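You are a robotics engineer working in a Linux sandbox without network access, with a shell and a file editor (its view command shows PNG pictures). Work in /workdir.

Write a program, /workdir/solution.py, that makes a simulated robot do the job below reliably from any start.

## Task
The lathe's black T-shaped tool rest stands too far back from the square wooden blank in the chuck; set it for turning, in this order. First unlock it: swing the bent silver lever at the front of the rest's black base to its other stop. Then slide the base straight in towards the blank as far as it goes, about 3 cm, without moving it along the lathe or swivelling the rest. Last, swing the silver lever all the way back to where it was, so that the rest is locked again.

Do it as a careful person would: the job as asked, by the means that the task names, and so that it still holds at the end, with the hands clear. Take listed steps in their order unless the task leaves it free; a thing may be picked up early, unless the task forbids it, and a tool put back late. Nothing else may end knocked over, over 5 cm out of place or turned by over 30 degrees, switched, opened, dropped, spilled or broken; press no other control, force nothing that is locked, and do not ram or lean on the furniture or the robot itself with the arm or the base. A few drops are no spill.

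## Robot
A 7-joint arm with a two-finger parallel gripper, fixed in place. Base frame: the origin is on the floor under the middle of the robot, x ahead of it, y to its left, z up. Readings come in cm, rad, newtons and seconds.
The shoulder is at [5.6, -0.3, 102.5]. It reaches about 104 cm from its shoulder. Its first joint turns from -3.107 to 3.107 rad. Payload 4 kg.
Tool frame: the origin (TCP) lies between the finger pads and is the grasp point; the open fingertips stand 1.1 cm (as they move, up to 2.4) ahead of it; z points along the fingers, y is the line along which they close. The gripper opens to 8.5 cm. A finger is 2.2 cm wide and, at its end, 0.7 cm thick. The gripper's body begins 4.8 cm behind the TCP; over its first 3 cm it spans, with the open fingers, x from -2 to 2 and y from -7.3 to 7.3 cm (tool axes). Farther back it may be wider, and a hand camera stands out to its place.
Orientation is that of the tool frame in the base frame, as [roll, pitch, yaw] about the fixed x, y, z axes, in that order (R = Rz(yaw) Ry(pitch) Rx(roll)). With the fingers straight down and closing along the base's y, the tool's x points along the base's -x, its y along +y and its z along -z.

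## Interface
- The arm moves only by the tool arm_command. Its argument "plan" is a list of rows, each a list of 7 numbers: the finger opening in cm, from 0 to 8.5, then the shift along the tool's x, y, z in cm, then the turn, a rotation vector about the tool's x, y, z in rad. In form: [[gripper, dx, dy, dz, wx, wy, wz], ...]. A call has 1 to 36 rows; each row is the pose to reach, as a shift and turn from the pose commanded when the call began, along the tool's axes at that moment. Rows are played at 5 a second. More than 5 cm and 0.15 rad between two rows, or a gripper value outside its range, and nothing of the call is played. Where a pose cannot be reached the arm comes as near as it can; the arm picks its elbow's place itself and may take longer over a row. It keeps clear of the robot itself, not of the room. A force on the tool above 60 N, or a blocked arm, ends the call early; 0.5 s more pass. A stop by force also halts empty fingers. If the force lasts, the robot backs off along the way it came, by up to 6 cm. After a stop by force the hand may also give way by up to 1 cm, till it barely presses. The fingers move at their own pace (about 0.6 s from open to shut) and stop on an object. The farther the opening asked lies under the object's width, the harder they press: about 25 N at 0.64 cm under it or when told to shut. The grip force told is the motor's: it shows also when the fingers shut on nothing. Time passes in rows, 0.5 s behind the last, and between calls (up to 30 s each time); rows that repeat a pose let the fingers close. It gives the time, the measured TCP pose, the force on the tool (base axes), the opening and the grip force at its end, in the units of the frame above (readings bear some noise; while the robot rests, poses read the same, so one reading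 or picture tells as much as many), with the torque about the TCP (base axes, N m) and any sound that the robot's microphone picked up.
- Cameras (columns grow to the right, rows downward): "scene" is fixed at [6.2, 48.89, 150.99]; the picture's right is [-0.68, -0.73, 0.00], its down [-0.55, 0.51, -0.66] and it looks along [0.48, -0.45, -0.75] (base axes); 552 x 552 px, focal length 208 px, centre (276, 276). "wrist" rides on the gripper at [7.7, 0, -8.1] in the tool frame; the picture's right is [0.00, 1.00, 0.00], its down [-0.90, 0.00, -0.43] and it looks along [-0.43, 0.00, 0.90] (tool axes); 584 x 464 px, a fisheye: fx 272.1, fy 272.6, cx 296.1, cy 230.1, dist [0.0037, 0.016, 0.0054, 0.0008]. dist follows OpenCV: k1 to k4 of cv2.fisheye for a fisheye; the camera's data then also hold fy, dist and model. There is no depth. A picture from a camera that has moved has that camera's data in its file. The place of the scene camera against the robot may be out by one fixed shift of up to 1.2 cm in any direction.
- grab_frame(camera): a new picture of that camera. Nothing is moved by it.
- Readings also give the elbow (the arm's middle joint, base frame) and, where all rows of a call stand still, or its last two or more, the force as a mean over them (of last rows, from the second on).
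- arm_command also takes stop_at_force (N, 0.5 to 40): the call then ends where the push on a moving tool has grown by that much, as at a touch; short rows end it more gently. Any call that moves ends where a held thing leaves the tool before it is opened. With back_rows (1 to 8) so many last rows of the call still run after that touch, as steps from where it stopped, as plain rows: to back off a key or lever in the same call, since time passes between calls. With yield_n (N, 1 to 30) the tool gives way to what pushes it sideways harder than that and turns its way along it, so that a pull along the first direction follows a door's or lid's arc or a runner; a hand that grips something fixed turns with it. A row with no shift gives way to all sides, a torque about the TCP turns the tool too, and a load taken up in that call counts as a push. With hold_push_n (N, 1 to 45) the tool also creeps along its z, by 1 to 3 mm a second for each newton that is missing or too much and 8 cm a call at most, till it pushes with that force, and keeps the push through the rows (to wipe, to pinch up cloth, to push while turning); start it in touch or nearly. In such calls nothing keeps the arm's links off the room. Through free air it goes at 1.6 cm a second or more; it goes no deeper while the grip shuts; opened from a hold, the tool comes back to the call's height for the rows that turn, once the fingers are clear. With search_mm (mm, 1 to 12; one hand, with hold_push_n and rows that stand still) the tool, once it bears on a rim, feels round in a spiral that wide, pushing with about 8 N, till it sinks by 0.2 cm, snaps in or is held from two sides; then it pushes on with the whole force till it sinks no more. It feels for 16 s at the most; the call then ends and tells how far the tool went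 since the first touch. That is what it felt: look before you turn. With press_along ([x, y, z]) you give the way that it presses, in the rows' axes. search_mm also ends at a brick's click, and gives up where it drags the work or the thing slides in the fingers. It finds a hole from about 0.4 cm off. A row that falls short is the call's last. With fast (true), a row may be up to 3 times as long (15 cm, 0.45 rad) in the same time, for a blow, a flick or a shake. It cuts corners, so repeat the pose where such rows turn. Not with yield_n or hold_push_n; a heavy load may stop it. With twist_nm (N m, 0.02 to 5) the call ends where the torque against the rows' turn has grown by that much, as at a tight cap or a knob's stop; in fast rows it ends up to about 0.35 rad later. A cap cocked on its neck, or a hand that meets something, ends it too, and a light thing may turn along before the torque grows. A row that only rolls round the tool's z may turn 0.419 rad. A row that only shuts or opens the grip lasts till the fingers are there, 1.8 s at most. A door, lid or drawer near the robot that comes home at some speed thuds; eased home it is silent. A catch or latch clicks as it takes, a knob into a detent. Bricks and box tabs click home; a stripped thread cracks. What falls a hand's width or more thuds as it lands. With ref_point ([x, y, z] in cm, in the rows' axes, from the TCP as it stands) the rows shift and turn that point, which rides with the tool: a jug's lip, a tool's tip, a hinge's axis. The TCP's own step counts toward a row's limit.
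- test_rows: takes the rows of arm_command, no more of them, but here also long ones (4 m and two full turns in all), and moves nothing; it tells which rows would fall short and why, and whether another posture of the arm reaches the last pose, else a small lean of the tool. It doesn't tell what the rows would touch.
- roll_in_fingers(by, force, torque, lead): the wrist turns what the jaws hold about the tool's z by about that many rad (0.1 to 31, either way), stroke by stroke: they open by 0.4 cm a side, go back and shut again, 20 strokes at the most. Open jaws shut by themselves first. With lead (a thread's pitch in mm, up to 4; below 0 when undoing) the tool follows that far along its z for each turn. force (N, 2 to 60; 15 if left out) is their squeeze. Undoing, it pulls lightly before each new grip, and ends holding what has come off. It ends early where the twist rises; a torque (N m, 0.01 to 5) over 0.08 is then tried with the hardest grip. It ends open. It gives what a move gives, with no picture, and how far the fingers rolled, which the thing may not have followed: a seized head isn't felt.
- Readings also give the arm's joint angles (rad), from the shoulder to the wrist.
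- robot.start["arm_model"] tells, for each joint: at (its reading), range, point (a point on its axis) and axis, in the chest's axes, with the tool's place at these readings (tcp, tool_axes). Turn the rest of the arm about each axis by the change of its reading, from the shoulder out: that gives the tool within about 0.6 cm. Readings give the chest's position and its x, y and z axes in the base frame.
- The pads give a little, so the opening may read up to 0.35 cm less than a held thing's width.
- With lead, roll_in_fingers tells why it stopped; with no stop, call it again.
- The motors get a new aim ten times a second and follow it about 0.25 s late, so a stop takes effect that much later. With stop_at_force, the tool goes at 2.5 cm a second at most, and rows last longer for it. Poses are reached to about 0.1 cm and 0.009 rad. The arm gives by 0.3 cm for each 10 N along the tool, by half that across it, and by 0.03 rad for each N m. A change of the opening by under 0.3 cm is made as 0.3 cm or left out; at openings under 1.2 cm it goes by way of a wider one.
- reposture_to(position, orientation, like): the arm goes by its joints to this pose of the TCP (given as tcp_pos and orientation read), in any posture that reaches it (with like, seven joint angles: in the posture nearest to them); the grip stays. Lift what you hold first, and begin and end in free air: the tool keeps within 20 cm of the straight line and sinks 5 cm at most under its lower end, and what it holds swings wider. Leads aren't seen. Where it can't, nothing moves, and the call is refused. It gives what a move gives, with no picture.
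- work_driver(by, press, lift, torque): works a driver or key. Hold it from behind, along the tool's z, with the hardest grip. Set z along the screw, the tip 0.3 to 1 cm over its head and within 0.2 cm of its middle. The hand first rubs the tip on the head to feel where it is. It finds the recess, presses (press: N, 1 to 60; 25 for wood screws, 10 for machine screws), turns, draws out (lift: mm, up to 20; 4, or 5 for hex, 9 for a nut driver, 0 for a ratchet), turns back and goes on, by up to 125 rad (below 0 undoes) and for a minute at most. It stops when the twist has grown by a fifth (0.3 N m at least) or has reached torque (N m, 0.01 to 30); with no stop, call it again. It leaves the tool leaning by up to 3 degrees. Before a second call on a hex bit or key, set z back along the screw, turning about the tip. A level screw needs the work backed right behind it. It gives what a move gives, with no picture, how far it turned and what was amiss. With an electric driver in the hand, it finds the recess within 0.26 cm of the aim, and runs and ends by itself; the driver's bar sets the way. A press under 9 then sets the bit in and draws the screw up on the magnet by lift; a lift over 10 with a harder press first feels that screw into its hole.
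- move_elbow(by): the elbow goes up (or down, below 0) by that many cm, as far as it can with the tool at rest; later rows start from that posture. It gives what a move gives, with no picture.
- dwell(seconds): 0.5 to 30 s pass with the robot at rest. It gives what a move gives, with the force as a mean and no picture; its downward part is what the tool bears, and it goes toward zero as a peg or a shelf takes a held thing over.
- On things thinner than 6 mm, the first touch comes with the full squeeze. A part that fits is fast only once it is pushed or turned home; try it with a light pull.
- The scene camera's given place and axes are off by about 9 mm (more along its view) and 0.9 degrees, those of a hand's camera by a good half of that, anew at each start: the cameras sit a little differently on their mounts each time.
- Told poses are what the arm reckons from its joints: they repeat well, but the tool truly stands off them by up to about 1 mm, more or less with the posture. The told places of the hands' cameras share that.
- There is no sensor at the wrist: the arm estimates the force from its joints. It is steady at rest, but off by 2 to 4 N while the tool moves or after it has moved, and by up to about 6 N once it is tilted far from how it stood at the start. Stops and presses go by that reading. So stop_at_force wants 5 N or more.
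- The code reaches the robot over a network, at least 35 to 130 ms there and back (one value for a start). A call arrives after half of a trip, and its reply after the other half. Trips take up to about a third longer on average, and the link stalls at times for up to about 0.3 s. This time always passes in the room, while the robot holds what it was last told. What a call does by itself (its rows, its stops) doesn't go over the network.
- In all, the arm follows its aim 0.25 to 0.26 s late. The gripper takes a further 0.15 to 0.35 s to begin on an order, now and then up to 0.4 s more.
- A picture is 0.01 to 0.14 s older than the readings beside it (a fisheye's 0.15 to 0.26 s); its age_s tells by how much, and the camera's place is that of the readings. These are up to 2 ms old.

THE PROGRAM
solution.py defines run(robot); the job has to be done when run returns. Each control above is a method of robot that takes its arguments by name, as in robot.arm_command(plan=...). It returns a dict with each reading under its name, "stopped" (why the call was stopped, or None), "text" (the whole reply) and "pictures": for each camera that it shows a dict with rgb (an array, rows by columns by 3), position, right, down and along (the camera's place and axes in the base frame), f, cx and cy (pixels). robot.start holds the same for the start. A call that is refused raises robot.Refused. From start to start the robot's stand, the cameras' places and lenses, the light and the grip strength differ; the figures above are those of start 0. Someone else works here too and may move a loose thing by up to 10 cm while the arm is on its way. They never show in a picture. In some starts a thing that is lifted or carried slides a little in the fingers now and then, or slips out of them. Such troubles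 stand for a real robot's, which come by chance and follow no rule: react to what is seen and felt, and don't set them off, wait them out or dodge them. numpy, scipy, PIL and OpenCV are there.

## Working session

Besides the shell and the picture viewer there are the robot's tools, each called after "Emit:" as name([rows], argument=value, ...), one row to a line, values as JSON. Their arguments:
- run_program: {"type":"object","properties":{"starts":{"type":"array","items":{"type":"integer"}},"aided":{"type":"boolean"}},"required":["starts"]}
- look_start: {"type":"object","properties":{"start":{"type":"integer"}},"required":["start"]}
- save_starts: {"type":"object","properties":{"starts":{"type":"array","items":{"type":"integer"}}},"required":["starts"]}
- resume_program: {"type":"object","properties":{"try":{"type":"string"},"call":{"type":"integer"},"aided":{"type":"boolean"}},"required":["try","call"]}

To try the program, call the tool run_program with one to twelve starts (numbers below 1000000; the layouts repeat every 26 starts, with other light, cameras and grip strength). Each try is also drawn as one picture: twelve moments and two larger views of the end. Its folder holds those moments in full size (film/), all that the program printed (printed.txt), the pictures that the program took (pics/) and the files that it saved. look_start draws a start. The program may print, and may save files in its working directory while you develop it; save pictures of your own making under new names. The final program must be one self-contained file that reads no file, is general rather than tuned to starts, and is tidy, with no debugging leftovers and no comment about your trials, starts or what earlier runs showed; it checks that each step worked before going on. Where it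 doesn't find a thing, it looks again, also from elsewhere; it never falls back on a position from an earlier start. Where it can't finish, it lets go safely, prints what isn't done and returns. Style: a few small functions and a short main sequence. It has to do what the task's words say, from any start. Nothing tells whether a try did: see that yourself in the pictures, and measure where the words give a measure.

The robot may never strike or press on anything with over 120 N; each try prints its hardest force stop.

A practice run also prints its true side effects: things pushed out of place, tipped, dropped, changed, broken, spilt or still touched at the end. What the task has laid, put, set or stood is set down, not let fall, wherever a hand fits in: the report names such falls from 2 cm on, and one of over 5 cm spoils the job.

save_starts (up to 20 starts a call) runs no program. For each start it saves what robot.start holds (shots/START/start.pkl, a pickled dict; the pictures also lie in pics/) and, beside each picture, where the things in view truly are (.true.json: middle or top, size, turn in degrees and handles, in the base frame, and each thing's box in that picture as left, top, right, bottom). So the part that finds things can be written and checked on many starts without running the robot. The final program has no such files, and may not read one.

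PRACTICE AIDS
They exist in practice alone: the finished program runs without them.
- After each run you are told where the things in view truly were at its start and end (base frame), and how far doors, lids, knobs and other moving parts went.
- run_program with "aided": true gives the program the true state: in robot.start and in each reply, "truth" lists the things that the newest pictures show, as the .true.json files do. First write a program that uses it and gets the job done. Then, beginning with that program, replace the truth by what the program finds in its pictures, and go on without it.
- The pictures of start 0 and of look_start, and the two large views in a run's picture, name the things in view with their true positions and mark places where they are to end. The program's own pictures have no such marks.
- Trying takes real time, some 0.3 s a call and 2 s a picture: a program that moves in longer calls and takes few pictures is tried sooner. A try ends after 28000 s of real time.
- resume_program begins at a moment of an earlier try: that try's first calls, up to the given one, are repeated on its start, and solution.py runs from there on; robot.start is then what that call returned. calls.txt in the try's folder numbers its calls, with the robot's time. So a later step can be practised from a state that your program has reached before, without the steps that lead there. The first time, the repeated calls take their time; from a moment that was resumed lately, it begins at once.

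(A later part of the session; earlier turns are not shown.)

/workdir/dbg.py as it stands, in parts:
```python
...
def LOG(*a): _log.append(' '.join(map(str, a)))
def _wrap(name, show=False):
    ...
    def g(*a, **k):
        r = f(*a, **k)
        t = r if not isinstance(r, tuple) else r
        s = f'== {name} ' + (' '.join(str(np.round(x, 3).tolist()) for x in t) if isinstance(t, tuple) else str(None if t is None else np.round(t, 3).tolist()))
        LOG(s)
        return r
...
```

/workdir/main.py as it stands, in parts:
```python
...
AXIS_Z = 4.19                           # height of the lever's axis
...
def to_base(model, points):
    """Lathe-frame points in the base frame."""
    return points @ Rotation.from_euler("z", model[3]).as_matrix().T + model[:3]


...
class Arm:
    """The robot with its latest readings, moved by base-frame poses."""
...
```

Emit:
run_program(starts=[1,7], aided=true)

```text
start 1: the program crashed; ended at 35 s after 14 calls; force stops 0; side effects: banjo lever is still touched; picture: runs/011_start1/film.png
truly, at the start (base frame, cm): tool rest base lever middle [62.4, -11.1, 100.0], turned to -0.0 degrees (shut 0.0, open 60.0); tool rest base middle [69.8, -9.1, 102.9], slid to 3.0 (shut 0.0, open 3.0); tool rest middle [67.1, -9.6, 110.4], turned to -0.0 degrees (shut -60.0, open 60.0); tool rest post lever middle [65.7, -12.4, 106.0], turned to 0.0 degrees (shut 0.0, open 70.0); tool rest post middle [66.6, -8.9, 104.7], slid to -0.0 (shut 0.0, open 2.2); clump of shavings on the lathe bed by the headstoc middle [71.8, 5.0, 101.8], turned -90.0 degrees; clump of shavings on the lathe bed under the blank middle [72.1, -1.9, 101.3], turned -90.0 degrees; walnut blank middle [75.0, -5.6, 113.0], turned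 -90.0 degrees; chuck scroll ring middle [75.0, 5.9, 113.0], turned to 0.0 degrees (shut 0.0, open 150.0); belt tension lever middle [67.2, 8.7, 92.2], turned to -0.0 degrees (shut 0.0, open 80.0); clump of shavings on the lathe bed by the tailstoc middle [71.9, -14.1, 101.4], turned -90.0 degrees; spindle handwheel middle [75.0, 14.1, 113.0], turned to 0.0 degrees (shut 0.0, open 360.0); clump of shavings before the tool rest middle [64.5, -6.2, 86.8], turned -90.0 degrees; clump of shavings on the rear way of the lathe bed middle [78.3, 1.9, 101.1], turned -90.0 degrees
truly, at the end (base frame, cm): tool rest base lever middle [62.4, -11.2, 100.1], turned to 0.6 degrees (shut 0.0, open 60.0); tool rest base middle [69.8, -9.1, 102.9], slid to 3.0 (shut 0.0, open 3.0); tool rest post lever middle [65.7, -12.4, 106.0], turned to 0.0 degrees (shut 0.0, open 70.0); clump of shavings on the lathe bed by the tailstoc middle [71.9, -14.1, 101.4], turned -90.0 degrees; clump of shavings before the tool rest middle [64.5, -6.2, 86.8], turned -90.0 degrees; tool rest middle [67.1, -9.6, 110.4], turned to 0.0 degrees (shut -60.0, open 60.0); clump of shavings on the lathe bed under the blank middle [72.1, -1.9, 101.3], turned -90.0 degrees; clump of shavings before the tailstock middle [65.8, -27.2, 86.9], turned -90.0 degrees; tailstock middle [75.5, -23.4, 106.8], slid to 0.0 (shut 0.0, open 20.0); live centre middle [75.0, -15.8, 113.0], turned to -0.0 degrees (shut 0.0, open 360.0); clump of shavings on the lathe bed by the headstoc middle [71.8, 5.0, 101.8], turned -90.0 degrees; tailstock quill middle [75.0, -20.7, 113.0], slid to -0.0 (shut 0.0, open 4.0); walnut blank middle [75.0, -5.6, 113.0], turned -90.0 degrees; clump of shavings on the rear way of the lathe bed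 middle [78.3, 1.9, 101.1], turned -90.0 degrees; belt tension lever middle [67.2, 8.7, 92.2], turned to -0.0 degrees (shut 0.0, open 80.0); second chuck jaw middle [72.3, 3.3, 113.5], slid to 0.0 (shut 0.0, open 0.3)
truly, parts that move: tool rest base lever turns from 0 (shut) to 60 (open) degrees: -0 at the start, -0 to 0.6 on the way, 0.6 at the end; tool rest base slides from 0 (shut) to 30 (open) mm: 30 at the start, 30 to 30 on the way, 30 at the end; tool rest turns from -60 (shut) to 60 (open) degrees: -0 at the start, -0 to -0 on the way, 0 at the end; tool rest post lever turns from 0 (shut) to 70 (open) degrees: 0 at the start, 0 to 0 on the way, 0 at the end; tool rest post slides from 0 (shut) to 22 (open) mm: -0 at the start, -0 to -0 on the way, -0 at the end; chuck scroll ring turns from 0 (shut) to 150 (open) degrees: 0 at the start, 0 to 0 on the way, 0 at the end; belt tension lever turns from 0 (shut) to 80 (open) degrees: -0 at the start, -0 to -0 on the way, -0 at the end; spindle handwheel turns from 0 (shut) to 360 (open) degrees: 0 at the start, 0 to 0 on the way, 0 at the end
Traceback (most recent call last):
  File "solution.py", line 432, in run
    try: _run(Spy(robot))
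         ~~~~^^^^^^^^^^^^
  File "solution.py", line 385, in run
    lever = swing_lever(arm, model, locked, locked[2] + SWING)
  File "solution.py", line 345, in swing_lever
    felt = grip_lever(arm, model, held) and turn_lever(arm, model, held, goal)
           ~~~~~~~~~~^^^^^^^^^^^^^^^^^^
  File "solution.py", line 423, in g
    s = f'== {name} ' + (' '.join(str(np.round(x, 3).tolist()) for x in t) if isinstance(t, tuple) else str(None if t is None else np.round(t, 3).tolist()))
                                                                                                                                   ~~~~~~~~^^^^^^
numpy._core._exceptions._UFuncOutputCastingError: Cannot cast ufunc 'multiply' output from dtype('float64') to dtype('bool') with casting rule 'same_kind'

start 7: the program crashed; ended at 44 s after 16 calls; force stops 0; side effects: banjo lever is still touched; picture: runs/011_start7/film.png
truly, at the start (base frame, cm): tool rest base lever middle [18.6, -55.5, 100.0], turned to -0.0 degrees (shut 0.0, open 60.0); tool rest base middle [25.3, -59.3, 102.9], slid to 3.0 (shut 0.0, open 3.0); tool rest middle [23.0, -57.7, 110.4], turned to -0.0 degrees (shut -60.0, open 60.0)
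truly, at the end (base frame, cm): tool rest base lever middle [18.5, -55.5, 100.1], turned to 1.0 degrees (shut 0.0, open 60.0); tool rest base middle [25.3, -59.3, 102.9], slid to 3.0 (shut 0.0, open 3.0); tool rest post lever middle [20.1, -58.7, 106.0], turned to 0.0 degrees (shut 0.0, open 70.0); clump of shavings on the lathe bed by the tailstoc middle [23.2, -64.3, 101.4], turned -135.0 degrees; clump of shavings before the tool rest middle [23.5, -53.5, 86.8], turned -135.0 degrees; tool rest middle [23.0, -57.7, 110.4], turned to 0.0 degrees (shut -60.0, open 60.0); clump of shavings on the lathe bed under the blank middle [32.0, -55.8, 101.3], turned -135.0 degrees; clump of shavings before the tailstock middle [9.6, -69.2, 86.9], turned -135.0 degrees; tailstock middle [19.2, -73.4, 106.8], slid to 0.0 (shut 0.0, open 20.0); live centre middle [24.2, -67.8, 113.0], turned to -0.0 degrees (shut 0.0, open 360.0); clump of shavings on the lathe bed by the headstoc middle [36.6, -50.7, 101.8], turned -135.0 degrees; tailstock quill middle [20.7, -71.2, 113.0], slid to -0.0 (shut 0.0, open 4.0); walnut blank middle [31.4, -60.5, 113.0], turned -135.0 degrees; clump of shavings on the rear way of the lathe bed middle [39.1, -57.5, 101.1], turned -135.0 degrees; belt tension lever middle [36.0, -44.9, 92.2], turned to -0.0 degrees (shut 0.0, open 80.0); second chuck jaw middle [35.8, -52.3, 113.5], slid to 0.0 (shut 0.0, open 0.3)
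truly, parts that move: tool rest base lever turns from 0 (shut) to 60 (open) degrees: -0 at the start, -0 to 1 on the way, 1 at the end; tool rest base slides from 0 (shut) to 30 (open) mm: 30 at the start, 30 to 30 on the way, 30 at the end; tool rest turns from -60 (shut) to 60 (open) degrees: -0 at the start, -0 to -0 on the way, 0 at the end; tool rest post lever turns from 0 (shut) to 70 (open) degrees: 0 at the start, 0 to 0 on the way, 0 at the end; tool rest post slides from 0 (shut) to 22 (open) mm: -0 at the start, -0 to -0 on the way, -0 at the end; second chuck jaw slides from 0 (shut) to 3 (open) mm: 0 at the start, 0 to 0 on the way, 0 at the end; chuck scroll ring turns from 0 (shut) to 150 (open) degrees: 0 at the start, 0 to 0 on the way, 0 at the end; live centre turns from 0 (shut) to 360 (open) degrees: -0 at the start, -0 to -0 on the way, -0 at the end
Traceback (most recent call last):
  File "solution.py", line 432, in run
    try: _run(Spy(robot))
         ~~~~^^^^^^^^^^^^
  File "solution.py", line 385, in run
    lever = swing_lever(arm, model, locked, locked[2] + SWING)
  File "solution.py", line 345, in swing_lever
    felt = grip_lever(arm, model, held) and turn_lever(arm, model, held, goal)
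           ~~~~~~~~~~^^^^^^^^^^^^^^^^^^
  File "solution.py", line 423, in g
    s = f'== {name} ' + (' '.join(str(np.round(x, 3).tolist()) for x in t) if isinstance(t, tuple) else str(None if t is None else np.round(t, 3).tolist()))
                                                                                                                                   ~~~~~~~~^^^^^^
numpy._core._exceptions._UFuncOutputCastingError: Cannot cast ufunc 'multiply' output from dtype('float64') to dtype('bool') with casting rule 'same_kind'
```

```bash
cd /workdir && python3 - <<'E'
s=open('dbg.py').read()
a=s.index("        t = r if not"); b=s.index("        LOG(s)")
s=s[:a]+"        s = f'== {name} ' + ' '.join(str(None if x is None else np.round(np.array(x, float), 3).tolist()) for x in (r if isinstance(r, tuple) else [r]))\n"+s[b:]
open('dbg.py','w').write(s)
E
cat main.py dbg.py > solution.py
```

```text
(no output)
```

Emit:
run_program(starts=[1,7], aided=true)

```text
start 1: the program ran to its end; ended at 139 s after 49 calls; force stops 0; side effects: none; picture: runs/012_start1/film.png
truly, at the start (base frame, cm): tool rest base lever middle [62.4, -11.1, 100.0], turned to -0.0 degrees (shut 0.0, open 60.0); tool rest base middle [69.8, -9.1, 102.9], slid to 3.0 (shut 0.0, open 3.0); tool rest middle [67.1, -9.6, 110.4], turned to -0.0 degrees (shut -60.0, open 60.0); tool rest post lever middle [65.7, -12.4, 106.0], turned to 0.0 degrees (shut 0.0, open 70.0); tool rest post middle [66.6, -8.9, 104.7], slid to -0.0 (shut 0.0, open 2.2); clump of shavings on the lathe bed by the headstoc middle [71.8, 5.0, 101.8], turned -90.0 degrees; clump of shavings on the lathe bed under the blank middle [72.1, -1.9, 101.3], turned -90.0 degrees; walnut blank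 middle [75.0, -5.6, 113.0], turned -90.0 degrees; chuck scroll ring middle [75.0, 5.9, 113.0], turned to 0.0 degrees (shut 0.0, open 150.0); belt tension lever middle [67.2, 8.7, 92.2], turned to -0.0 degrees (shut 0.0, open 80.0); clump of shavings on the lathe bed by the tailstoc middle [71.9, -14.1, 101.4], turned -90.0 degrees; spindle handwheel middle [75.0, 14.1, 113.0], turned to 0.0 degrees (shut 0.0, open 360.0); clump of shavings before the tool rest middle [64.5, -6.2, 86.8], turned -90.0 degrees; clump of shavings on the rear way of the lathe bed middle [78.3, 1.9, 101.1], turned -90.0 degrees
truly, at the end (base frame, cm): tool rest base lever middle [65.4, -11.0, 100.0], turned to -0.0 degrees (shut 0.0, open 60.0); tool rest base middle [72.8, -9.0, 102.9], slid to 0.02 (shut 0.0, open 3.0); tool rest post lever middle [68.7, -12.3, 106.0], turned to 0.2 degrees (shut 0.0, open 70.0); tool rest middle [70.1, -9.5, 110.4], turned to 0.0 degrees (shut -60.0, open 60.0); tool rest post middle [69.6, -8.8, 104.7], slid to -0.01 (shut 0.0, open 2.2); clump of shavings on the lathe bed by the tailstoc middle [71.9, -14.1, 101.4], turned -90.0 degrees; live centre middle [75.0, -15.8, 113.0], turned to -0.0 degrees (shut 0.0, open 360.0); walnut blank middle [75.0, -5.6, 113.0], turned -90.0 degrees; clump of shavings on the lathe bed under the blank middle [72.1, -1.9, 101.3], turned -90.0 degrees; tailstock quill middle [75.0, -20.7, 113.0], slid to -0.0 (shut 0.0, open 4.0); second chuck jaw middle [72.3, 3.3, 113.5], slid to 0.0 (shut 0.0, open 0.3); tailstock middle [75.5, -23.4, 106.8], slid to 0.0 (shut 0.0, open 20.0); third chuck jaw middle [74.5, 3.3, 110.3], slid to 0.0 (shut 0.0, open 0.3); clump of shavings on the lathe bed by the headstoc middle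 [71.8, 5.0, 101.8], turned -90.0 degrees; clump of shavings before the tool rest middle [64.5, -6.2, 86.8], turned -90.0 degrees; first chuck jaw middle [75.5, 3.3, 115.7], slid to 0.0 (shut 0.0, open 0.3)
truly, parts that move: tool rest base lever turns from 0 (shut) to 60 (open) degrees: -0 at the start, -0 to 60 on the way, -0 at the end; tool rest base slides from 0 (shut) to 30 (open) mm: 30 at the start, 0 to 30 on the way, 0.2 at the end; tool rest turns from -60 (shut) to 60 (open) degrees: -0 at the start, -0 to -0 on the way, 0 at the end; tool rest post lever turns from 0 (shut) to 70 (open) degrees: 0 at the start, 0 to 0.2 on the way, 0.2 at the end; tool rest post slides from 0 (shut) to 22 (open) mm: -0 at the start, -0.1 to -0 on the way, -0.1 at the end; chuck scroll ring turns from 0 (shut) to 150 (open) degrees: 0 at the start, 0 to 0 on the way, 0 at the end; belt tension lever turns from 0 (shut) to 80 (open) degrees: -0 at the start, -0 to -0 on the way, -0 at the end; spindle handwheel turns from 0 (shut) to 360 (open) degrees: 0 at the start, 0 to 0 on the way, 0 at the end
The rest is locked again, 3.1 cm nearer to the blank.

start 7: the program ran to its end; ended at 131 s after 46 calls; force stops 0; side effects: none; picture: runs/012_start7/film.png
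truly, at the start (base frame, cm): tool rest base lever middle [18.6, -55.5, 100.0], turned to -0.0 degrees (shut 0.0, open 60.0); tool rest base middle [25.3, -59.3, 102.9], slid to 3.0 (shut 0.0, open 3.0); tool rest middle [23.0, -57.7, 110.4], turned to -0.0 degrees (shut -60.0, open 60.0)
truly, at the end (base frame, cm): tool rest base lever middle [20.9, -57.5, 100.0], turned to -0.0 degrees (shut 0.0, open 60.0); tool rest base middle [27.6, -61.3, 102.9], slid to -0.09 (shut 0.0, open 3.0); tool rest post lever middle [22.4, -60.8, 106.0], turned to 0.2 degrees (shut 0.0, open 70.0); tool rest middle [25.4, -59.8, 110.4], turned to 0.0 degrees (shut -60.0, open 60.0); tool rest post middle [25.5, -58.9, 104.7], slid to -0.01 (shut 0.0, open 2.2); clump of shavings on the lathe bed by the tailstoc middle [23.2, -64.3, 101.4], turned -135.0 degrees; live centre middle [24.2, -67.8, 113.0], turned to -0.0 degrees (shut 0.0, open 360.0); walnut blank middle [31.4, -60.5, 113.0], turned -135.0 degrees; clump of shavings on the lathe bed under the blank middle [32.0, -55.8, 101.3], turned -135.0 degrees; tailstock quill middle [20.7, -71.2, 113.0], slid to -0.0 (shut 0.0, open 4.0); second chuck jaw middle [35.8, -52.3, 113.5], slid to 0.0 (shut 0.0, open 0.3); tailstock middle [19.2, -73.4, 106.8], slid to 0.0 (shut 0.0, open 20.0); third chuck jaw middle [37.3, -53.8, 110.3], slid to 0.0 (shut 0.0, open 0.3); clump of shavings on the lathe bed by the headstoc middle [36.6, -50.7, 101.8], turned -135.0 degrees; clump of shavings before the tool rest middle [23.5, -53.5, 86.8], turned -135.0 degrees; first chuck jaw middle [38.1, -54.6, 115.7], slid to 0.0 (shut 0.0, open 0.3)
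truly, parts that move: tool rest base lever turns from 0 (shut) to 60 (open) degrees: -0 at the start, -0 to 60 on the way, -0 at the end; tool rest base slides from 0 (shut) to 30 (open) mm: 30 at the start, -1 to 30 on the way, -0.9 at the end; tool rest turns from -60 (shut) to 60 (open) degrees: -0 at the start, -0 to -0 on the way, 0 at the end; tool rest post lever turns from 0 (shut) to 70 (open) degrees: 0 at the start, 0 to 0.2 on the way, 0.2 at the end; tool rest post slides from 0 (shut) to 22 (open) mm: -0 at the start, -0.1 to -0 on the way, -0.1 at the end; second chuck jaw slides from 0 (shut) to 3 (open) mm: 0 at the start, 0 to 0 on the way, 0 at the end; chuck scroll ring turns from 0 (shut) to 150 (open) degrees: 0 at the start, 0 to 0 on the way, 0 at the end; live centre turns from 0 (shut) to 360 (open) degrees: -0 at the start, -0 to -0 on the way, -0 at the end
The rest is locked again, 3.1 cm nearer to the blank.
```

```bash
cd /workdir; ls runs/012_start1; cut -c1-250 runs/012_start1/log.txt; cut -c1-250 runs/012_start7/log.txt
```

```text
calls.txt
film
film.png
log.txt
pics
printed.txt
solution.py
PIVOT [63.5, -9.1, 102.5] -0.0
arm 4.1 [38.97, -0.46, 125.0] F [-1.6, 2.6, -0.6] g 8.53 q [-1.5, -0.5, -0.5, 1.6, -0.8, 1.6, -2.3]   L=-0.0[63.5, -9.1, 102.5] B=3.0 R=-0.0 P=0.0
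  look  L=-0.0[63.5, -9.1, 102.5] B=3.0 R=-0.0 P=0.0
== fit_model [69.999, 12.838, 98.407, 0.004, -0.0, 0.0, 0.0, -0.001, 0.001, 0.003, 0.608] 1.0
rep 8.4 [49.64, -15.22, 125.6] F [-2.1, 1.6, 1.0] g 8.53 q [-0.5, 0.1, 0.1, 1.1, -0.3, 1.6, -2.0]   L=-0.0[63.5, -9.1, 102.5] B=3.0 R=-0.0 P=0.0
arm 15.3 [50.52, -12.32, 110.61] F [-2.4, 2.0, 1.8] g 8.53 q [-0.5, 0.0, 0.1, 1.9, -0.6, 0.8, -2.1]   L=-0.0[63.5, -9.1, 102.5] B=3.0 P=0.0 R=-0.0
  look  L=-0.0[63.5, -9.1, 102.5] B=3.0 P=0.0 R=-0.0
arm 19.1 [53.66, -17.13, 106.58] F [-3.2, 4.3, 1.5] g 8.53 q [-0.8, 0.3, 0.0, 1.9, -1.1, 1.0, -1.2]   L=-0.0[63.5, -9.1, 102.5] B=3.0 P=0.0 R=-0.0
  look  L=-0.0[63.5, -9.1, 102.5] B=3.0 P=0.0 R=-0.0
arm 22.4 [54.67, -15.23, 109.57] F [-3.4, 4.7, 0.8] g 8.53 q [-0.8, 0.1, -0.1, 2.1, -1.5, 0.7, 0.4]   L=-0.0[63.5, -9.1, 102.5] B=3.0 P=0.0 R=-0.0
  look  L=-0.0[63.5, -9.1, 102.5] B=3.0 P=0.0 R=-0.0
arm 26.2 [54.63, -16.25, 102.62] F [-3.5, 4.8, 2.7] g 8.53 q [-0.9, 0.4, -0.1, 2.2, -1.7, 0.9, 0.1]   L=-0.0[63.5, -9.1, 102.5] B=3.0 P=0.0 R=-0.0
  look  L=-0.0[63.5, -9.1, 102.5] B=3.0 P=0.0 R=-0.0
== fit_model [69.427, 13.078, 98.36, 0.003, 0.151, -0.374, -0.422, -0.002, 0.004, 0.005, 0.553] 0.913
== spot_lever [-8.0, -22.164, 0.703]
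arm 30.4 [57.05, -15.24, 98.83] F [-5.3, 5.2, 2.2] g 3.04 q [-0.9, 0.6, -0.1, 2.2, -1.8, 1.1, 0.3]   L=-0.0[63.5, -9.1, 102.5] B=3.0 P=0.0 R=-0.0
arm 33.0 [60.85, -13.74, 97.51] F [-5.0, 6.0, 1.4] g 3.04 q [-0.8, 0.7, -0.1, 2.1, -1.9, 1.1, 0.3]   L=-0.0[63.5, -9.1, 102.5] B=3.0 P=0.0 R=-0.0
arm 34.6 [60.9, -13.91, 97.66] F [-4.4, 4.7, 4.9] g 0.99 q [-0.8, 0.7, -0.1, 2.1, -1.9, 1.1, 0.3]   L=0.7[63.5, -9.1, 102.5] B=3.0 P=0.0 R=0.0
== grip_lever 1.0
arm 40.6 [60.9, -15.55, 104.18] F [-4.0, 3.2, 0.6] g 1.12 q [-0.3, 0.3, 0.1, 2.2, -2.5, 0.5, 1.4] ['stopped in row 27: the force on the tool changed by as much as was asked; the commanded pose now lies on the r']  L=60.0[63.5, -9.0, 102.5] B=3.0 P=0.
== turn_lever 1.0
arm 42.0 [60.9, -15.56, 104.18] F [-4.4, 3.5, 0.2] g 2.96 q [-0.3, 0.3, 0.2, 2.2, -2.5, 0.5, 1.4]   L=60.0[63.5, -9.0, 102.5] B=3.0 P=0.1 R=0.0
arm 44.8 [56.42, -14.98, 106.4] F [-4.2, 5.2, 0.6] g 2.96 q [-0.3, 0.1, 0.1, 2.3, -2.4, 0.5, 1.3]   L=60.0[63.5, -9.0, 102.5] B=3.0 P=0.1 R=0.0
arm 47.2 [54.09, -15.11, 109.58] F [-4.0, 4.4, -0.5] g 8.53 q [-0.6, 0.1, 0.2, 2.1, -1.5, 0.7, 0.4]   L=60.0[63.5, -9.0, 102.5] B=3.0 P=0.1 R=0.0
  look  L=60.0[63.5, -9.0, 102.5] B=3.0 P=0.1 R=0.0
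arm 51.2 [53.96, -16.12, 102.55] F [-4.5, 5.3, 2.7] g 8.53 q [-0.7, 0.4, 0.1, 2.2, -1.7, 1.0, 0.1]   L=60.0[63.5, -9.0, 102.5] B=3.0 P=0.1 R=0.0
  look  L=60.0[63.5, -9.0, 102.5] B=3.0 P=0.1 R=0.0
== spot_lever [-7.955, -22.08, 1.778]
arm 55.6 [54.12, -15.18, 109.61] F [-4.8, 4.0, 0.2] g 8.53 q [-0.6, 0.1, 0.1, 2.1, -1.5, 0.7, 0.4]   L=60.0[63.5, -9.0, 102.5] B=3.0 P=0.1 R=0.0
  look  L=60.0[63.5, -9.0, 102.5] B=3.0 P=0.1 R=0.0
arm 59.6 [57.44, -9.11, 106.15] F [-5.5, 4.2, 1.9] g 0.0 q [-0.3, 0.1, 0.1, 2.3, -2.3, 0.5, 1.0]   L=60.0[63.5, -9.0, 102.5] B=3.0 P=0.1 R=0.0
arm 65.2 [64.34, -9.14, 106.21] F [-9.0, 4.2, 1.5] g 0.0 q [-0.2, 0.3, 0.1, 2.1, -2.4, 0.4, 1.0]   L=59.9[65.6, -9.0, 102.5] B=0.9 P=0.1 R=0.0
arm 68.8 [57.68, -9.11, 106.29] F [-3.0, 4.1, 2.1] g 0.0 q [-0.2, 0.1, 0.2, 2.3, -2.4, 0.5, 1.0]   L=59.9[65.6, -9.0, 102.5] B=0.89 P=0.1 R=0.0
== push_base 2.33 0.0
arm 72.4 [56.38, -15.14, 109.54] F [-4.2, 4.9, 1.1] g 8.53 q [-0.5, 0.1, 0.2, 2.1, -1.5, 0.7, 0.4]   L=59.9[65.6, -9.0, 102.5] B=0.89 P=0.1 R=0.0
  look  L=59.9[65.6, -9.0, 102.5] B=0.89 P=0.1 R=0.0
== measure_slide 2.14
arm 76.1 [57.53, -9.09, 106.24] F [-3.9, 3.9, 2.0] g 0.0 q [-0.2, 0.1, 0.2, 2.3, -2.4, 0.5, 1.0]   L=59.9[65.6, -9.0, 102.5] B=0.89 P=0.1 R=0.0
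arm 82.3 [65.15, -9.07, 106.27] F [-10.2, 4.9, 2.2] g 0.0 q [-0.2, 0.3, 0.1, 2.1, -2.4, 0.4, 1.0]   L=59.9[66.4, -9.0, 102.5] B=0.09 P=0.1 R=0.0
arm 86.2 [57.73, -9.18, 106.2] F [-2.7, 3.8, 1.7] g 0.0 q [-0.2, 0.1, 0.2, 2.3, -2.3, 0.5, 1.0]   L=59.9[66.4, -9.0, 102.5] B=0.08 P=0.1 R=0.0
== push_base 3.14 0.0
arm 89.7 [57.24, -15.22, 109.58] F [-4.5, 6.0, 0.6] g 8.53 q [-0.4, 0.1, 0.2, 2.1, -1.5, 0.7, 0.4]   L=59.9[66.4, -9.0, 102.5] B=0.08 P=0.1 R=0.0
  look  L=59.9[66.4, -9.0, 102.5] B=0.08 P=0.1 R=0.0
== measure_slide 2.9
arm 93.6 [57.5, -9.04, 106.21] F [-4.4, 5.3, 1.2] g 0.0 q [-0.2, 0.1, 0.2, 2.3, -2.4, 0.5, 1.0]   L=59.9[66.4, -9.0, 102.5] B=0.08 P=0.1 R=0.0
arm 99.8 [65.24, -9.2, 106.25] F [-9.6, 4.7, 1.7] g 0.0 q [-0.2, 0.3, 0.2, 2.1, -2.4, 0.4, 1.0]   L=59.9[66.5, -9.0, 102.5] B=0.01 P=0.1 R=0.0
arm 103.7 [57.72, -9.09, 106.2] F [-3.7, 6.7, 1.6] g 0.0 q [-0.2, 0.1, 0.2, 2.3, -2.4, 0.5, 1.0]   L=59.9[66.5, -9.0, 102.5] B=0.0 P=0.1 R=0.0
== push_base 3.23 0.0
arm 107.3 [57.24, -15.13, 109.57] F [-3.5, 3.9, 1.5] g 8.48 q [-0.4, 0.1, 0.3, 2.1, -1.5, 0.7, 0.4]   L=59.9[66.5, -9.0, 102.5] B=0.0 P=0.1 R=0.0
  look  L=59.9[66.5, -9.0, 102.5] B=0.0 P=0.1 R=0.0
== measure_slide 3.08
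arm 110.1 [60.16, -15.33, 105.92] F [-4.5, 5.0, 0.5] g 2.99 q [-0.2, 0.2, 0.3, 2.2, -2.3, 0.5, 1.2]   L=59.9[66.5, -9.0, 102.5] B=0.0 P=0.1 R=0.0
arm 112.7 [64.01, -15.72, 104.08] F [-3.4, 4.9, 1.3] g 2.99 q [-0.2, 0.3, 0.3, 2.1, -2.4, 0.6, 1.2]   L=59.9[66.5, -9.0, 102.5] B=0.0 P=0.1 R=0.0
arm 114.1 [64.01, -15.72, 104.13] F [-3.9, 5.7, 0.7] g 0.99 q [-0.2, 0.3, 0.3, 2.1, -2.4, 0.6, 1.2]   L=60.0[66.5, -9.0, 102.5] B=0.01 P=0.1 R=0.0
== grip_lever 1.0
arm 120.6 [64.04, -13.74, 97.42] F [-4.5, 2.5, 3.1] g 0.99 q [-0.7, 0.7, 0.0, 2.0, -1.9, 1.2, 0.2] ['stopped in row 29: the force on the tool changed by as much as was asked; the commanded pose now lies on the r']  L=-0.0[66.5, -9.0, 102.5] B=0.02 P=
== turn_lever 1.0
arm 122.0 [64.02, -13.71, 97.37] F [-5.6, 4.4, 2.7] g 3.04 q [-0.7, 0.7, 0.0, 2.0, -1.9, 1.2, 0.2]   L=-0.0[66.5, -9.0, 102.5] B=0.02 P=0.2 R=0.0
arm 124.8 [59.59, -15.61, 98.66] F [-3.2, 6.5, 1.1] g 3.04 q [-0.8, 0.7, 0.0, 2.1, -1.8, 1.2, 0.1]   L=-0.0[66.5, -9.0, 102.5] B=0.02 P=0.2 R=0.0
arm 130.1 [57.09, -15.18, 109.6] F [-3.8, 4.2, 0.8] g 8.48 q [-0.6, 0.1, 0.1, 2.1, -1.5, 0.7, 0.4]   L=-0.0[66.5, -9.0, 102.5] B=0.02 P=0.2 R=0.0
  look  L=-0.0[66.5, -9.0, 102.5] B=0.02 P=0.2 R=0.0
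arm 133.9 [57.05, -16.09, 102.49] F [-3.0, 4.6, 1.5] g 8.48 q [-0.7, 0.4, 0.1, 2.2, -1.7, 1.0, 0.1]   L=-0.0[66.5, -9.0, 102.5] B=0.02 P=0.2 R=0.0
  look  L=-0.0[66.5, -9.0, 102.5] B=0.02 P=0.2 R=0.0
== spot_lever [-5.0, -21.884, 0.726]
arm 139.4 [53.11, -12.18, 110.61] F [-1.5, 3.4, -0.8] g 8.48 q [-0.4, 0.1, 0.1, 1.8, -0.6, 0.8, -2.1]   L=-0.0[66.5, -9.0, 102.5] B=0.02 P=0.2 R=0.0
PIVOT [20.8, -54.9, 102.5] -45.0
arm 4.4 [-10.01, -28.84, 124.95] F [-2.5, -0.1, 0.4] g 8.51 q [-2.2, -0.4, 0.0, 1.6, -0.1, 1.3, -3.0]   L=-0.0[20.8, -54.9, 102.5] B=3.0
  look  L=-0.0[20.8, -54.9, 102.5] B=3.0
== fit_model [-20.849, -62.856, 119.425, -3.02, -0.0, -0.0, 0.0, 0.021, -0.002, -0.004, -2.184] 0.0
== fit_model [-10.247, -71.762, 101.288, -0.358, -0.0, 0.0, -0.0, 0.0, -0.0, -0.0, 0.031] 0.0
== fit_model [-20.647, -65.631, 118.702, -2.55, 0.0, 0.0, 0.0, 0.0, 0.0, 0.0, 0.0] 0.0
== fit_model [-12.323, -66.209, 102.741, -1.634, 0.0, 0.0, 0.0, 0.0, 0.0, 0.0, 0.0] 0.0
== fit_model [-6.969, -43.646, 115.967, -0.619, 0.0, 0.0, 0.0, 0.0, 0.0, 0.0, 0.0] 0.0
arm 13.2 [6.62, -32.97, 125.01] F [-1.2, -0.2, 0.1] g 8.51 q [-2.0, -0.4, -0.2, 1.6, -0.3, 1.3, -2.8]   L=-0.0[20.8, -54.9, 102.5] B=3.0 R=-0.0 P=0.0
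  look  L=-0.0[20.8, -54.9, 102.5] B=3.0 R=-0.0 P=0.0
== fit_model [40.634, -43.375, 98.001, -0.779, -0.0, 0.0, -0.0, -0.001, 0.0, 0.0, 0.553] 1.0
rep 17.6 [6.33, -48.88, 125.18] F [0.7, 0.7, -0.3] g 8.51 q [-1.9, 0.4, -0.1, 0.9, -0.4, 1.8, -1.6]   L=-0.0[20.8, -54.9, 102.5] B=3.0 R=-0.0 P=0.0
arm 24.5 [9.2, -47.48, 110.16] F [0.5, 1.4, 0.1] g 8.51 q [-1.9, 0.2, -0.0, 1.7, -0.7, 1.2, -1.6]   L=-0.0[20.8, -54.9, 102.5] B=3.0 P=0.0 R=-0.0
  look  L=-0.0[20.8, -54.9, 102.5] B=3.0 P=0.0 R=-0.0
arm 28.2 [7.74, -53.15, 106.21] F [2.3, 2.8, 0.4] g 8.51 q [-2.1, 0.5, -0.1, 1.5, -0.9, 1.3, -1.2]   L=-0.0[20.8, -54.9, 102.5] B=3.0 P=0.0 R=-0.0
  look  L=-0.0[20.8, -54.9, 102.5] B=3.0 P=0.0 R=-0.0
arm 31.5 [10.01, -52.42, 109.21] F [2.1, 1.0, 0.0] g 8.51 q [-2.3, 0.4, -0.3, 1.8, -1.1, 1.0, 0.4]   L=-0.0[20.8, -54.9, 102.5] B=3.0 P=0.0 R=-0.0
  look  L=-0.0[20.8, -54.9, 102.5] B=3.0 P=0.0 R=-0.0
arm 35.2 [9.2, -53.11, 102.17] F [2.3, 1.3, 0.4] g 8.51 q [-2.3, 0.6, -0.3, 1.8, -1.2, 1.1, -0.1]   L=-0.0[20.8, -54.9, 102.5] B=3.0 P=0.0 R=-0.0
  look  L=-0.0[20.8, -54.9, 102.5] B=3.0 P=0.0 R=-0.0
== fit_model [40.924, -43.667, 98.364, -0.789, 0.395, 0.393, -0.101, -0.003, -0.006, 0.004, 0.48] 0.933
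== spot_lever [-7.955, -22.212, 0.704]
arm 39.3 [12.17, -54.89, 98.82] F [2.8, 1.9, 0.8] g 2.99 q [-2.2, 0.8, -0.3, 1.7, -1.2, 1.2, -0.1]   L=-0.0[20.8, -54.9, 102.5] B=3.0 P=0.0 R=-0.0
arm 41.9 [15.8, -56.5, 97.59] F [2.8, 2.6, -0.3] g 2.99 q [-2.2, 0.8, -0.3, 1.7, -1.3, 1.1, -0.0]   L=-0.0[20.8, -54.9, 102.5] B=3.0 P=0.0 R=-0.0
arm 43.4 [15.71, -56.58, 97.73] F [1.4, 0.7, 1.7] g 0.97 q [-2.2, 0.8, -0.3, 1.7, -1.3, 1.1, -0.1]   L=1.5[20.8, -54.9, 102.5] B=3.0 P=0.0 R=0.0
== grip_lever 1.0
arm 49.4 [14.6, -57.63, 104.09] F [2.2, -0.8, 1.5] g 1.03 q [-2.1, 0.4, -0.4, 2.0, -1.8, 0.6, 1.1] ['stopped in row 27: the force on the tool changed by as much as was asked; the commanded pose now lies on the r']  L=60.0[21.0, -54.7, 102.5] B=3.0 P=
== turn_lever 1.0
arm 51.0 [14.54, -57.61, 104.13] F [1.3, 0.8, -0.1] g 3.04 q [-2.1, 0.4, -0.4, 2.0, -1.8, 0.6, 1.1]   L=60.0[21.0, -54.7, 102.5] B=3.0 P=0.1 R=0.0
arm 53.8 [11.83, -54.05, 106.31] F [1.5, 1.5, -0.6] g 3.04 q [-2.2, 0.3, -0.4, 2.1, -1.6, 0.7, 1.0]   L=60.0[21.0, -54.7, 102.5] B=3.0 P=0.1 R=0.0
arm 56.2 [10.03, -52.63, 109.57] F [2.1, 1.4, -0.2] g 8.47 q [-2.2, 0.4, -0.3, 1.8, -1.1, 1.0, 0.4]   L=60.0[21.0, -54.7, 102.5] B=3.0 P=0.1 R=0.0
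  look  L=60.0[21.0, -54.7, 102.5] B=3.0 P=0.1 R=0.0
arm 59.9 [9.36, -53.22, 102.51] F [2.9, 2.2, -0.1] g 8.47 q [-2.2, 0.6, -0.2, 1.8, -1.2, 1.1, -0.1]   L=60.0[21.0, -54.7, 102.5] B=3.0 P=0.1 R=0.0
  look  L=60.0[21.0, -54.7, 102.5] B=3.0 P=0.1 R=0.0
== spot_lever [-8.15, -22.32, 1.789]
arm 64.3 [9.95, -52.56, 109.56] F [1.9, 1.4, 0.4] g 8.47 q [-2.2, 0.4, -0.3, 1.8, -1.1, 1.1, 0.4]   L=60.0[21.0, -54.7, 102.5] B=3.0 P=0.1 R=0.0
  look  L=60.0[21.0, -54.7, 102.5] B=3.0 P=0.1 R=0.0
arm 68.3 [16.84, -50.88, 106.27] F [2.0, 1.4, 0.3] g 0.0 q [-2.1, 0.3, -0.4, 2.1, -1.5, 0.8, 0.7]   L=60.0[21.0, -54.7, 102.5] B=3.0 P=0.1 R=0.0
arm 73.8 [21.52, -55.74, 106.25] F [-1.7, 5.3, -0.1] g 0.0 q [-2.0, 0.4, -0.4, 2.0, -1.6, 0.6, 0.7]   L=59.9[22.7, -56.4, 102.5] B=0.62 P=0.1 R=0.0
arm 77.3 [16.86, -50.94, 106.26] F [1.2, 0.5, -0.1] g 0.0 q [-2.1, 0.3, -0.4, 2.1, -1.6, 0.8, 0.7]   L=59.9[22.7, -56.4, 102.5] B=0.61 P=0.1 R=0.0
== push_base 2.333 0.0
arm 80.9 [11.64, -54.21, 109.45] F [2.7, 1.7, -0.2] g 8.51 q [-2.2, 0.4, -0.3, 1.8, -1.1, 1.0, 0.4]   L=59.9[22.7, -56.4, 102.5] B=0.61 P=0.1 R=0.0
  look  L=59.9[22.7, -56.4, 102.5] B=0.61 P=0.1 R=0.0
== measure_slide 2.32
arm 84.6 [16.74, -50.89, 106.34] F [1.6, 1.9, 1.0] g 0.0 q [-2.1, 0.3, -0.4, 2.1, -1.5, 0.8, 0.7]   L=59.9[22.7, -56.4, 102.5] B=0.61 P=0.1 R=0.0
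arm 90.5 [22.0, -56.22, 106.18] F [-1.2, 5.6, 0.9] g 0.0 q [-2.0, 0.4, -0.4, 2.0, -1.6, 0.6, 0.7]   L=59.9[23.2, -56.9, 102.5] B=-0.09 P=0.1 R=0.0
arm 94.3 [16.92, -50.99, 106.26] F [2.8, 0.3, 0.6] g 0.0 q [-2.2, 0.3, -0.4, 2.1, -1.6, 0.8, 0.7]   L=59.9[23.2, -56.9, 102.5] B=-0.1 P=0.1 R=0.0
== push_base 3.012 0.0
arm 97.9 [12.1, -54.69, 109.53] F [3.4, 1.7, -0.5] g 8.51 q [-2.2, 0.4, -0.3, 1.8, -1.1, 1.0, 0.4]   L=59.9[23.2, -56.9, 102.5] B=-0.1 P=0.1 R=0.0
  look  L=59.9[23.2, -56.9, 102.5] B=-0.1 P=0.1 R=0.0
== measure_slide 3.06
arm 100.7 [14.18, -57.1, 106.03] F [2.2, 1.6, -1.7] g 3.04 q [-2.2, 0.4, -0.5, 2.0, -1.6, 0.6, 0.8]   L=59.9[23.2, -56.9, 102.5] B=-0.1 P=0.1 R=0.0
arm 103.2 [16.56, -60.07, 104.08] F [2.7, 1.9, -0.5] g 3.04 q [-2.1, 0.5, -0.5, 1.9, -1.7, 0.5, 1.0]   L=59.9[23.2, -56.9, 102.5] B=-0.1 P=0.1 R=0.0
arm 104.8 [16.56, -60.05, 104.12] F [2.5, 1.9, 1.4] g 0.97 q [-2.1, 0.5, -0.5, 1.9, -1.7, 0.5, 1.0]   L=60.0[23.1, -56.9, 102.5] B=-0.09 P=0.1 R=0.0
== grip_lever 1.0
arm 111.8 [18.0, -58.64, 97.35] F [3.9, 2.1, 0.4] g 1.03 q [-2.1, 0.9, -0.4, 1.7, -1.3, 1.1, -0.1] ['stopped in row 32: the force on the tool changed by as much as was asked; the commanded pose now lies on the r']  L=-0.0[23.1, -56.9, 102.5] B=-0.09 
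== turn_lever 1.0
arm 113.5 [17.99, -58.64, 97.35] F [3.2, 2.8, 0.1] g 3.04 q [-2.1, 0.9, -0.4, 1.7, -1.3, 1.1, -0.2]   L=-0.0[23.1, -56.9, 102.5] B=-0.09 P=0.2 R=0.0
arm 116.3 [13.52, -56.81, 98.59] F [3.1, 1.9, 0.8] g 3.04 q [-2.2, 0.9, -0.4, 1.7, -1.2, 1.2, -0.2]   L=-0.0[23.1, -56.9, 102.5] B=-0.09 P=0.2 R=0.0
arm 121.6 [12.17, -54.74, 109.55] F [1.3, 1.7, 0.5] g 8.51 q [-2.3, 0.4, -0.4, 1.8, -1.1, 0.9, 0.3]   L=-0.0[23.1, -56.9, 102.5] B=-0.09 P=0.2 R=0.0
  look  L=-0.0[23.1, -56.9, 102.5] B=-0.09 P=0.2 R=0.0
arm 125.3 [11.45, -55.47, 102.56] F [2.8, 2.1, -0.4] g 8.51 q [-2.2, 0.6, -0.3, 1.8, -1.2, 1.0, -0.1]   L=-0.0[23.1, -56.9, 102.5] B=-0.09 P=0.2 R=0.0
  look  L=-0.0[23.1, -56.9, 102.5] B=-0.09 P=0.2 R=0.0
== spot_lever [-5.0, -22.164, 0.698]
arm 130.8 [11.48, -49.81, 110.61] F [1.0, 1.3, -0.3] g 8.51 q [-1.9, 0.2, -0.1, 1.6, -0.7, 1.1, -1.7]   L=-0.0[23.1, -56.9, 102.5] B=-0.09 P=0.2 R=0.0
```

```bash
cd /workdir && sed -n 10,20p runs/012_start7/calls.txt && cat > e6.py <<'E'


def run(robot):
    arm = Arm(robot); model = np.array([40.924, -43.667, 98.364, -0.789]); lever = np.array([-7.955, -22.212, 0.704])
    axis = -Rotation.from_euler("z", model[3]).apply((1, 0, 0)); v = np.array([.7071, .7071, 0])
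    hub, (place, turn) = to_base(model, np.r_[lever[:2], AXIS_Z]), arm.pose
    def state(r):
        T = {t['name']: t for t in r['truth']}; L = T['tool rest base lever']
        pts = [L['pivot']] + [T[n][k] for n in ('tool rest base', 'tool rest') for k in ('centre',) if n in T] + T['tool rest base']['handles'] + T['tool rest']['handles'] + [T['tool rest']['pivot']]
        return L['now'], np.mean(pts, 0) @ v
    v0 = state(robot.start)[1]; last = 0
    for a in (10, 20, 30, 40, 50, 56, 59, 62, 64, 66, 68):
        p0, R0 = (place, turn) if not last else prev
        S = Rotation.from_rotvec(np.outer(np.linspace(last, a, 4)[1:], axis), degrees=True)
        poses = [(hub + s.apply(place - hub), s * turn) for s in S]; prev = poses[-1]
        rows = [np.r_[0, R0.inv().apply(p - p0), (R0.inv() * r).as_rotvec()].tolist() for p, r in poses]
        r = robot.arm_command(plan=rows); last = a
        ang, vv = state(r); W = Rotation.from_euler('z', -model[3])
        print(a, 'lever', ang, 'drift', round(vv - v0, 2), 'F', W.apply(r['ft_force']).round(1), 'T', W.apply(r['ft_torque']).round(2), 'lag', W.apply(r['tcp_pos'] - prev[0]).round(2), 'g', r['grip_width'], r['grasp_force'])
E
cat main.py e6.py > solution.py
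```

```text
10 31.5 s arm_command
11 31.6 s grab_frame
12 35.2 s arm_command
13 35.3 s grab_frame
14 39.3 s arm_command
15 41.9 s arm_command
16 43.4 s arm_command
17 49.4 s arm_command
18 51.0 s arm_command
19 53.8 s arm_command
20 56.2 s arm_command
```

Emit:
resume_program(try="012_start7", call=16, aided=true)

```text
start 7: the program ran to its end; ended at 56 s after 11 calls; force stops 0; side effects: banjo lever is still touched; picture: runs/013_start7/film.png
truly, at the start (base frame, cm): tool rest base lever middle [18.6, -55.5, 100.0], turned to -0.0 degrees (shut 0.0, open 60.0); tool rest base middle [25.3, -59.3, 102.9], slid to 3.0 (shut 0.0, open 3.0); tool rest middle [23.0, -57.7, 110.4], turned to -0.0 degrees (shut -60.0, open 60.0)
truly, at the end (base frame, cm): tool rest base lever middle [18.0, -56.1, 103.0], turned to 60.0 degrees (shut 0.0, open 60.0); tool rest base middle [25.5, -59.1, 102.9], slid to 3.0 (shut 0.0, open 3.0); tool rest post lever middle [20.3, -58.5, 106.0], turned to 0.1 degrees (shut 0.0, open 70.0); tool rest middle [23.2, -57.5, 110.4], turned to 0.0 degrees (shut -60.0, open 60.0); clump of shavings on the lathe bed by the tailstoc middle [23.2, -64.3, 101.4], turned -135.0 degrees; live centre middle [24.2, -67.8, 113.0], turned to -0.0 degrees (shut 0.0, open 360.0); tailstock middle [19.2, -73.4, 106.8], slid to 0.0 (shut 0.0, open 20.0); tailstock quill middle [20.7, -71.2, 113.0], slid to -0.0 (shut 0.0, open 4.0); clump of shavings on the lathe bed under the blank middle [32.0, -55.8, 101.3], turned -135.0 degrees; walnut blank middle [31.4, -60.5, 113.0], turned -135.0 degrees; clump of shavings before the tool rest middle [23.5, -53.5, 86.8], turned -135.0 degrees; clump of shavings before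 the tailstock middle [9.6, -69.2, 86.9], turned -135.0 degrees; clump of shavings on the lathe bed by the headstoc middle [36.6, -50.7, 101.8], turned -135.0 degrees; tailstock lever middle [21.9, -79.3, 104.5], turned to -0.0 degrees (shut 0.0, open 60.0); second chuck jaw middle [35.8, -52.3, 113.5], slid to 0.0 (shut 0.0, open 0.3); clump of shavings on the rear way of the lathe bed middle [39.1, -57.5, 101.1], turned -135.0 degrees
truly, parts that move: tool rest base lever turns from 0 (shut) to 60 (open) degrees: -0 at the start, -0 to 60 on the way, 60 at the end; tool rest base slides from 0 (shut) to 30 (open) mm: 30 at the start, 30 to 30 on the way, 30 at the end; tool rest turns from -60 (shut) to 60 (open) degrees: -0 at the start, -0 to -0 on the way, 0 at the end; second chuck jaw slides from 0 (shut) to 3 (open) mm: 0 at the start, 0 to 0 on the way, 0 at the end; chuck scroll ring turns from 0 (shut) to 150 (open) degrees: 0 at the start, 0 to 0 on the way, 0 at the end; live centre turns from 0 (shut) to 360 (open) degrees: -0 at the start, -0 to -0 on the way, -0 at the end; spindle handwheel turns from 0 (shut) to 360 (open) degrees: 0 at the start, 0 to 0 on the way, 0 at the end; tailstock slides from 0 (shut) to 200 (open) mm: 0 at the start, 0 to 0 on the way, 0 at the end
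10 lever 11.1 drift 0.0 F [0.8 1.6 1.4] T [-0.02  0.06 -0.73] lag [-0.03  0.04 -0.06] g 0.97 39.4
20 lever 21.1 drift 0.0 F [ 1.1 -0.2  1.2] T [ 0.16 -0.08 -0.67] lag [ 0.01  0.02 -0.06] g 0.97 40.2
30 lever 31.1 drift 0.0 F [ 3.2 -0.1  2.6] T [ 0.18  0.01 -0.52] lag [-0.01  0.01 -0.09] g 0.97 39.9
40 lever 41.1 drift 0.0 F [ 2.4 -1.3  1.4] T [ 0.21 -0.17 -0.59] lag [-0.04  0.01 -0.07] g 0.97 40.0
50 lever 51.3 drift 0.02 F [ 2.1 -1.4  3.9] T [ 0.2   0.09 -0.51] lag [-0.02  0.   -0.06] g 0.97 39.2
56 lever 57.2 drift 0.06 F [ 0.4 -0.5  1.4] T [ 0.09 -0.2  -0.48] lag [-0.02  0.02 -0.08] g 0.97 39.8
59 lever 60.0 drift 0.07 F [-0.2 -1.8  1.4] T [ 0.21 -0.49 -0.59] lag [-0.03  0.05 -0.08] g 0.97 40.1
62 lever 60.0 drift 0.08 F [ 1.  -2.7 -2.8] T [ 0.72 -0.38 -0.57] lag [-0.02  0.01 -0.43] g 0.99 40.0
64 lever 60.0 drift 0.2 F [ 2.3 -2.3 -5.6] T [ 0.74 -0.35 -0.5 ] lag [-0.    0.05 -0.69] g 1.08 39.9
66 lever 60.0 drift 0.22 F [ 3.9 -2.7 -9.9] T [ 0.72 -0.27 -0.62] lag [ 0.01  0.04 -0.91] g 1.12 39.7
68 lever 60.0 drift 0.31 F [  3.8  -3.1 -12.3] T [ 0.8  -0.24 -0.45] lag [-0.01  0.05 -1.12] g 1.21 39.8
```

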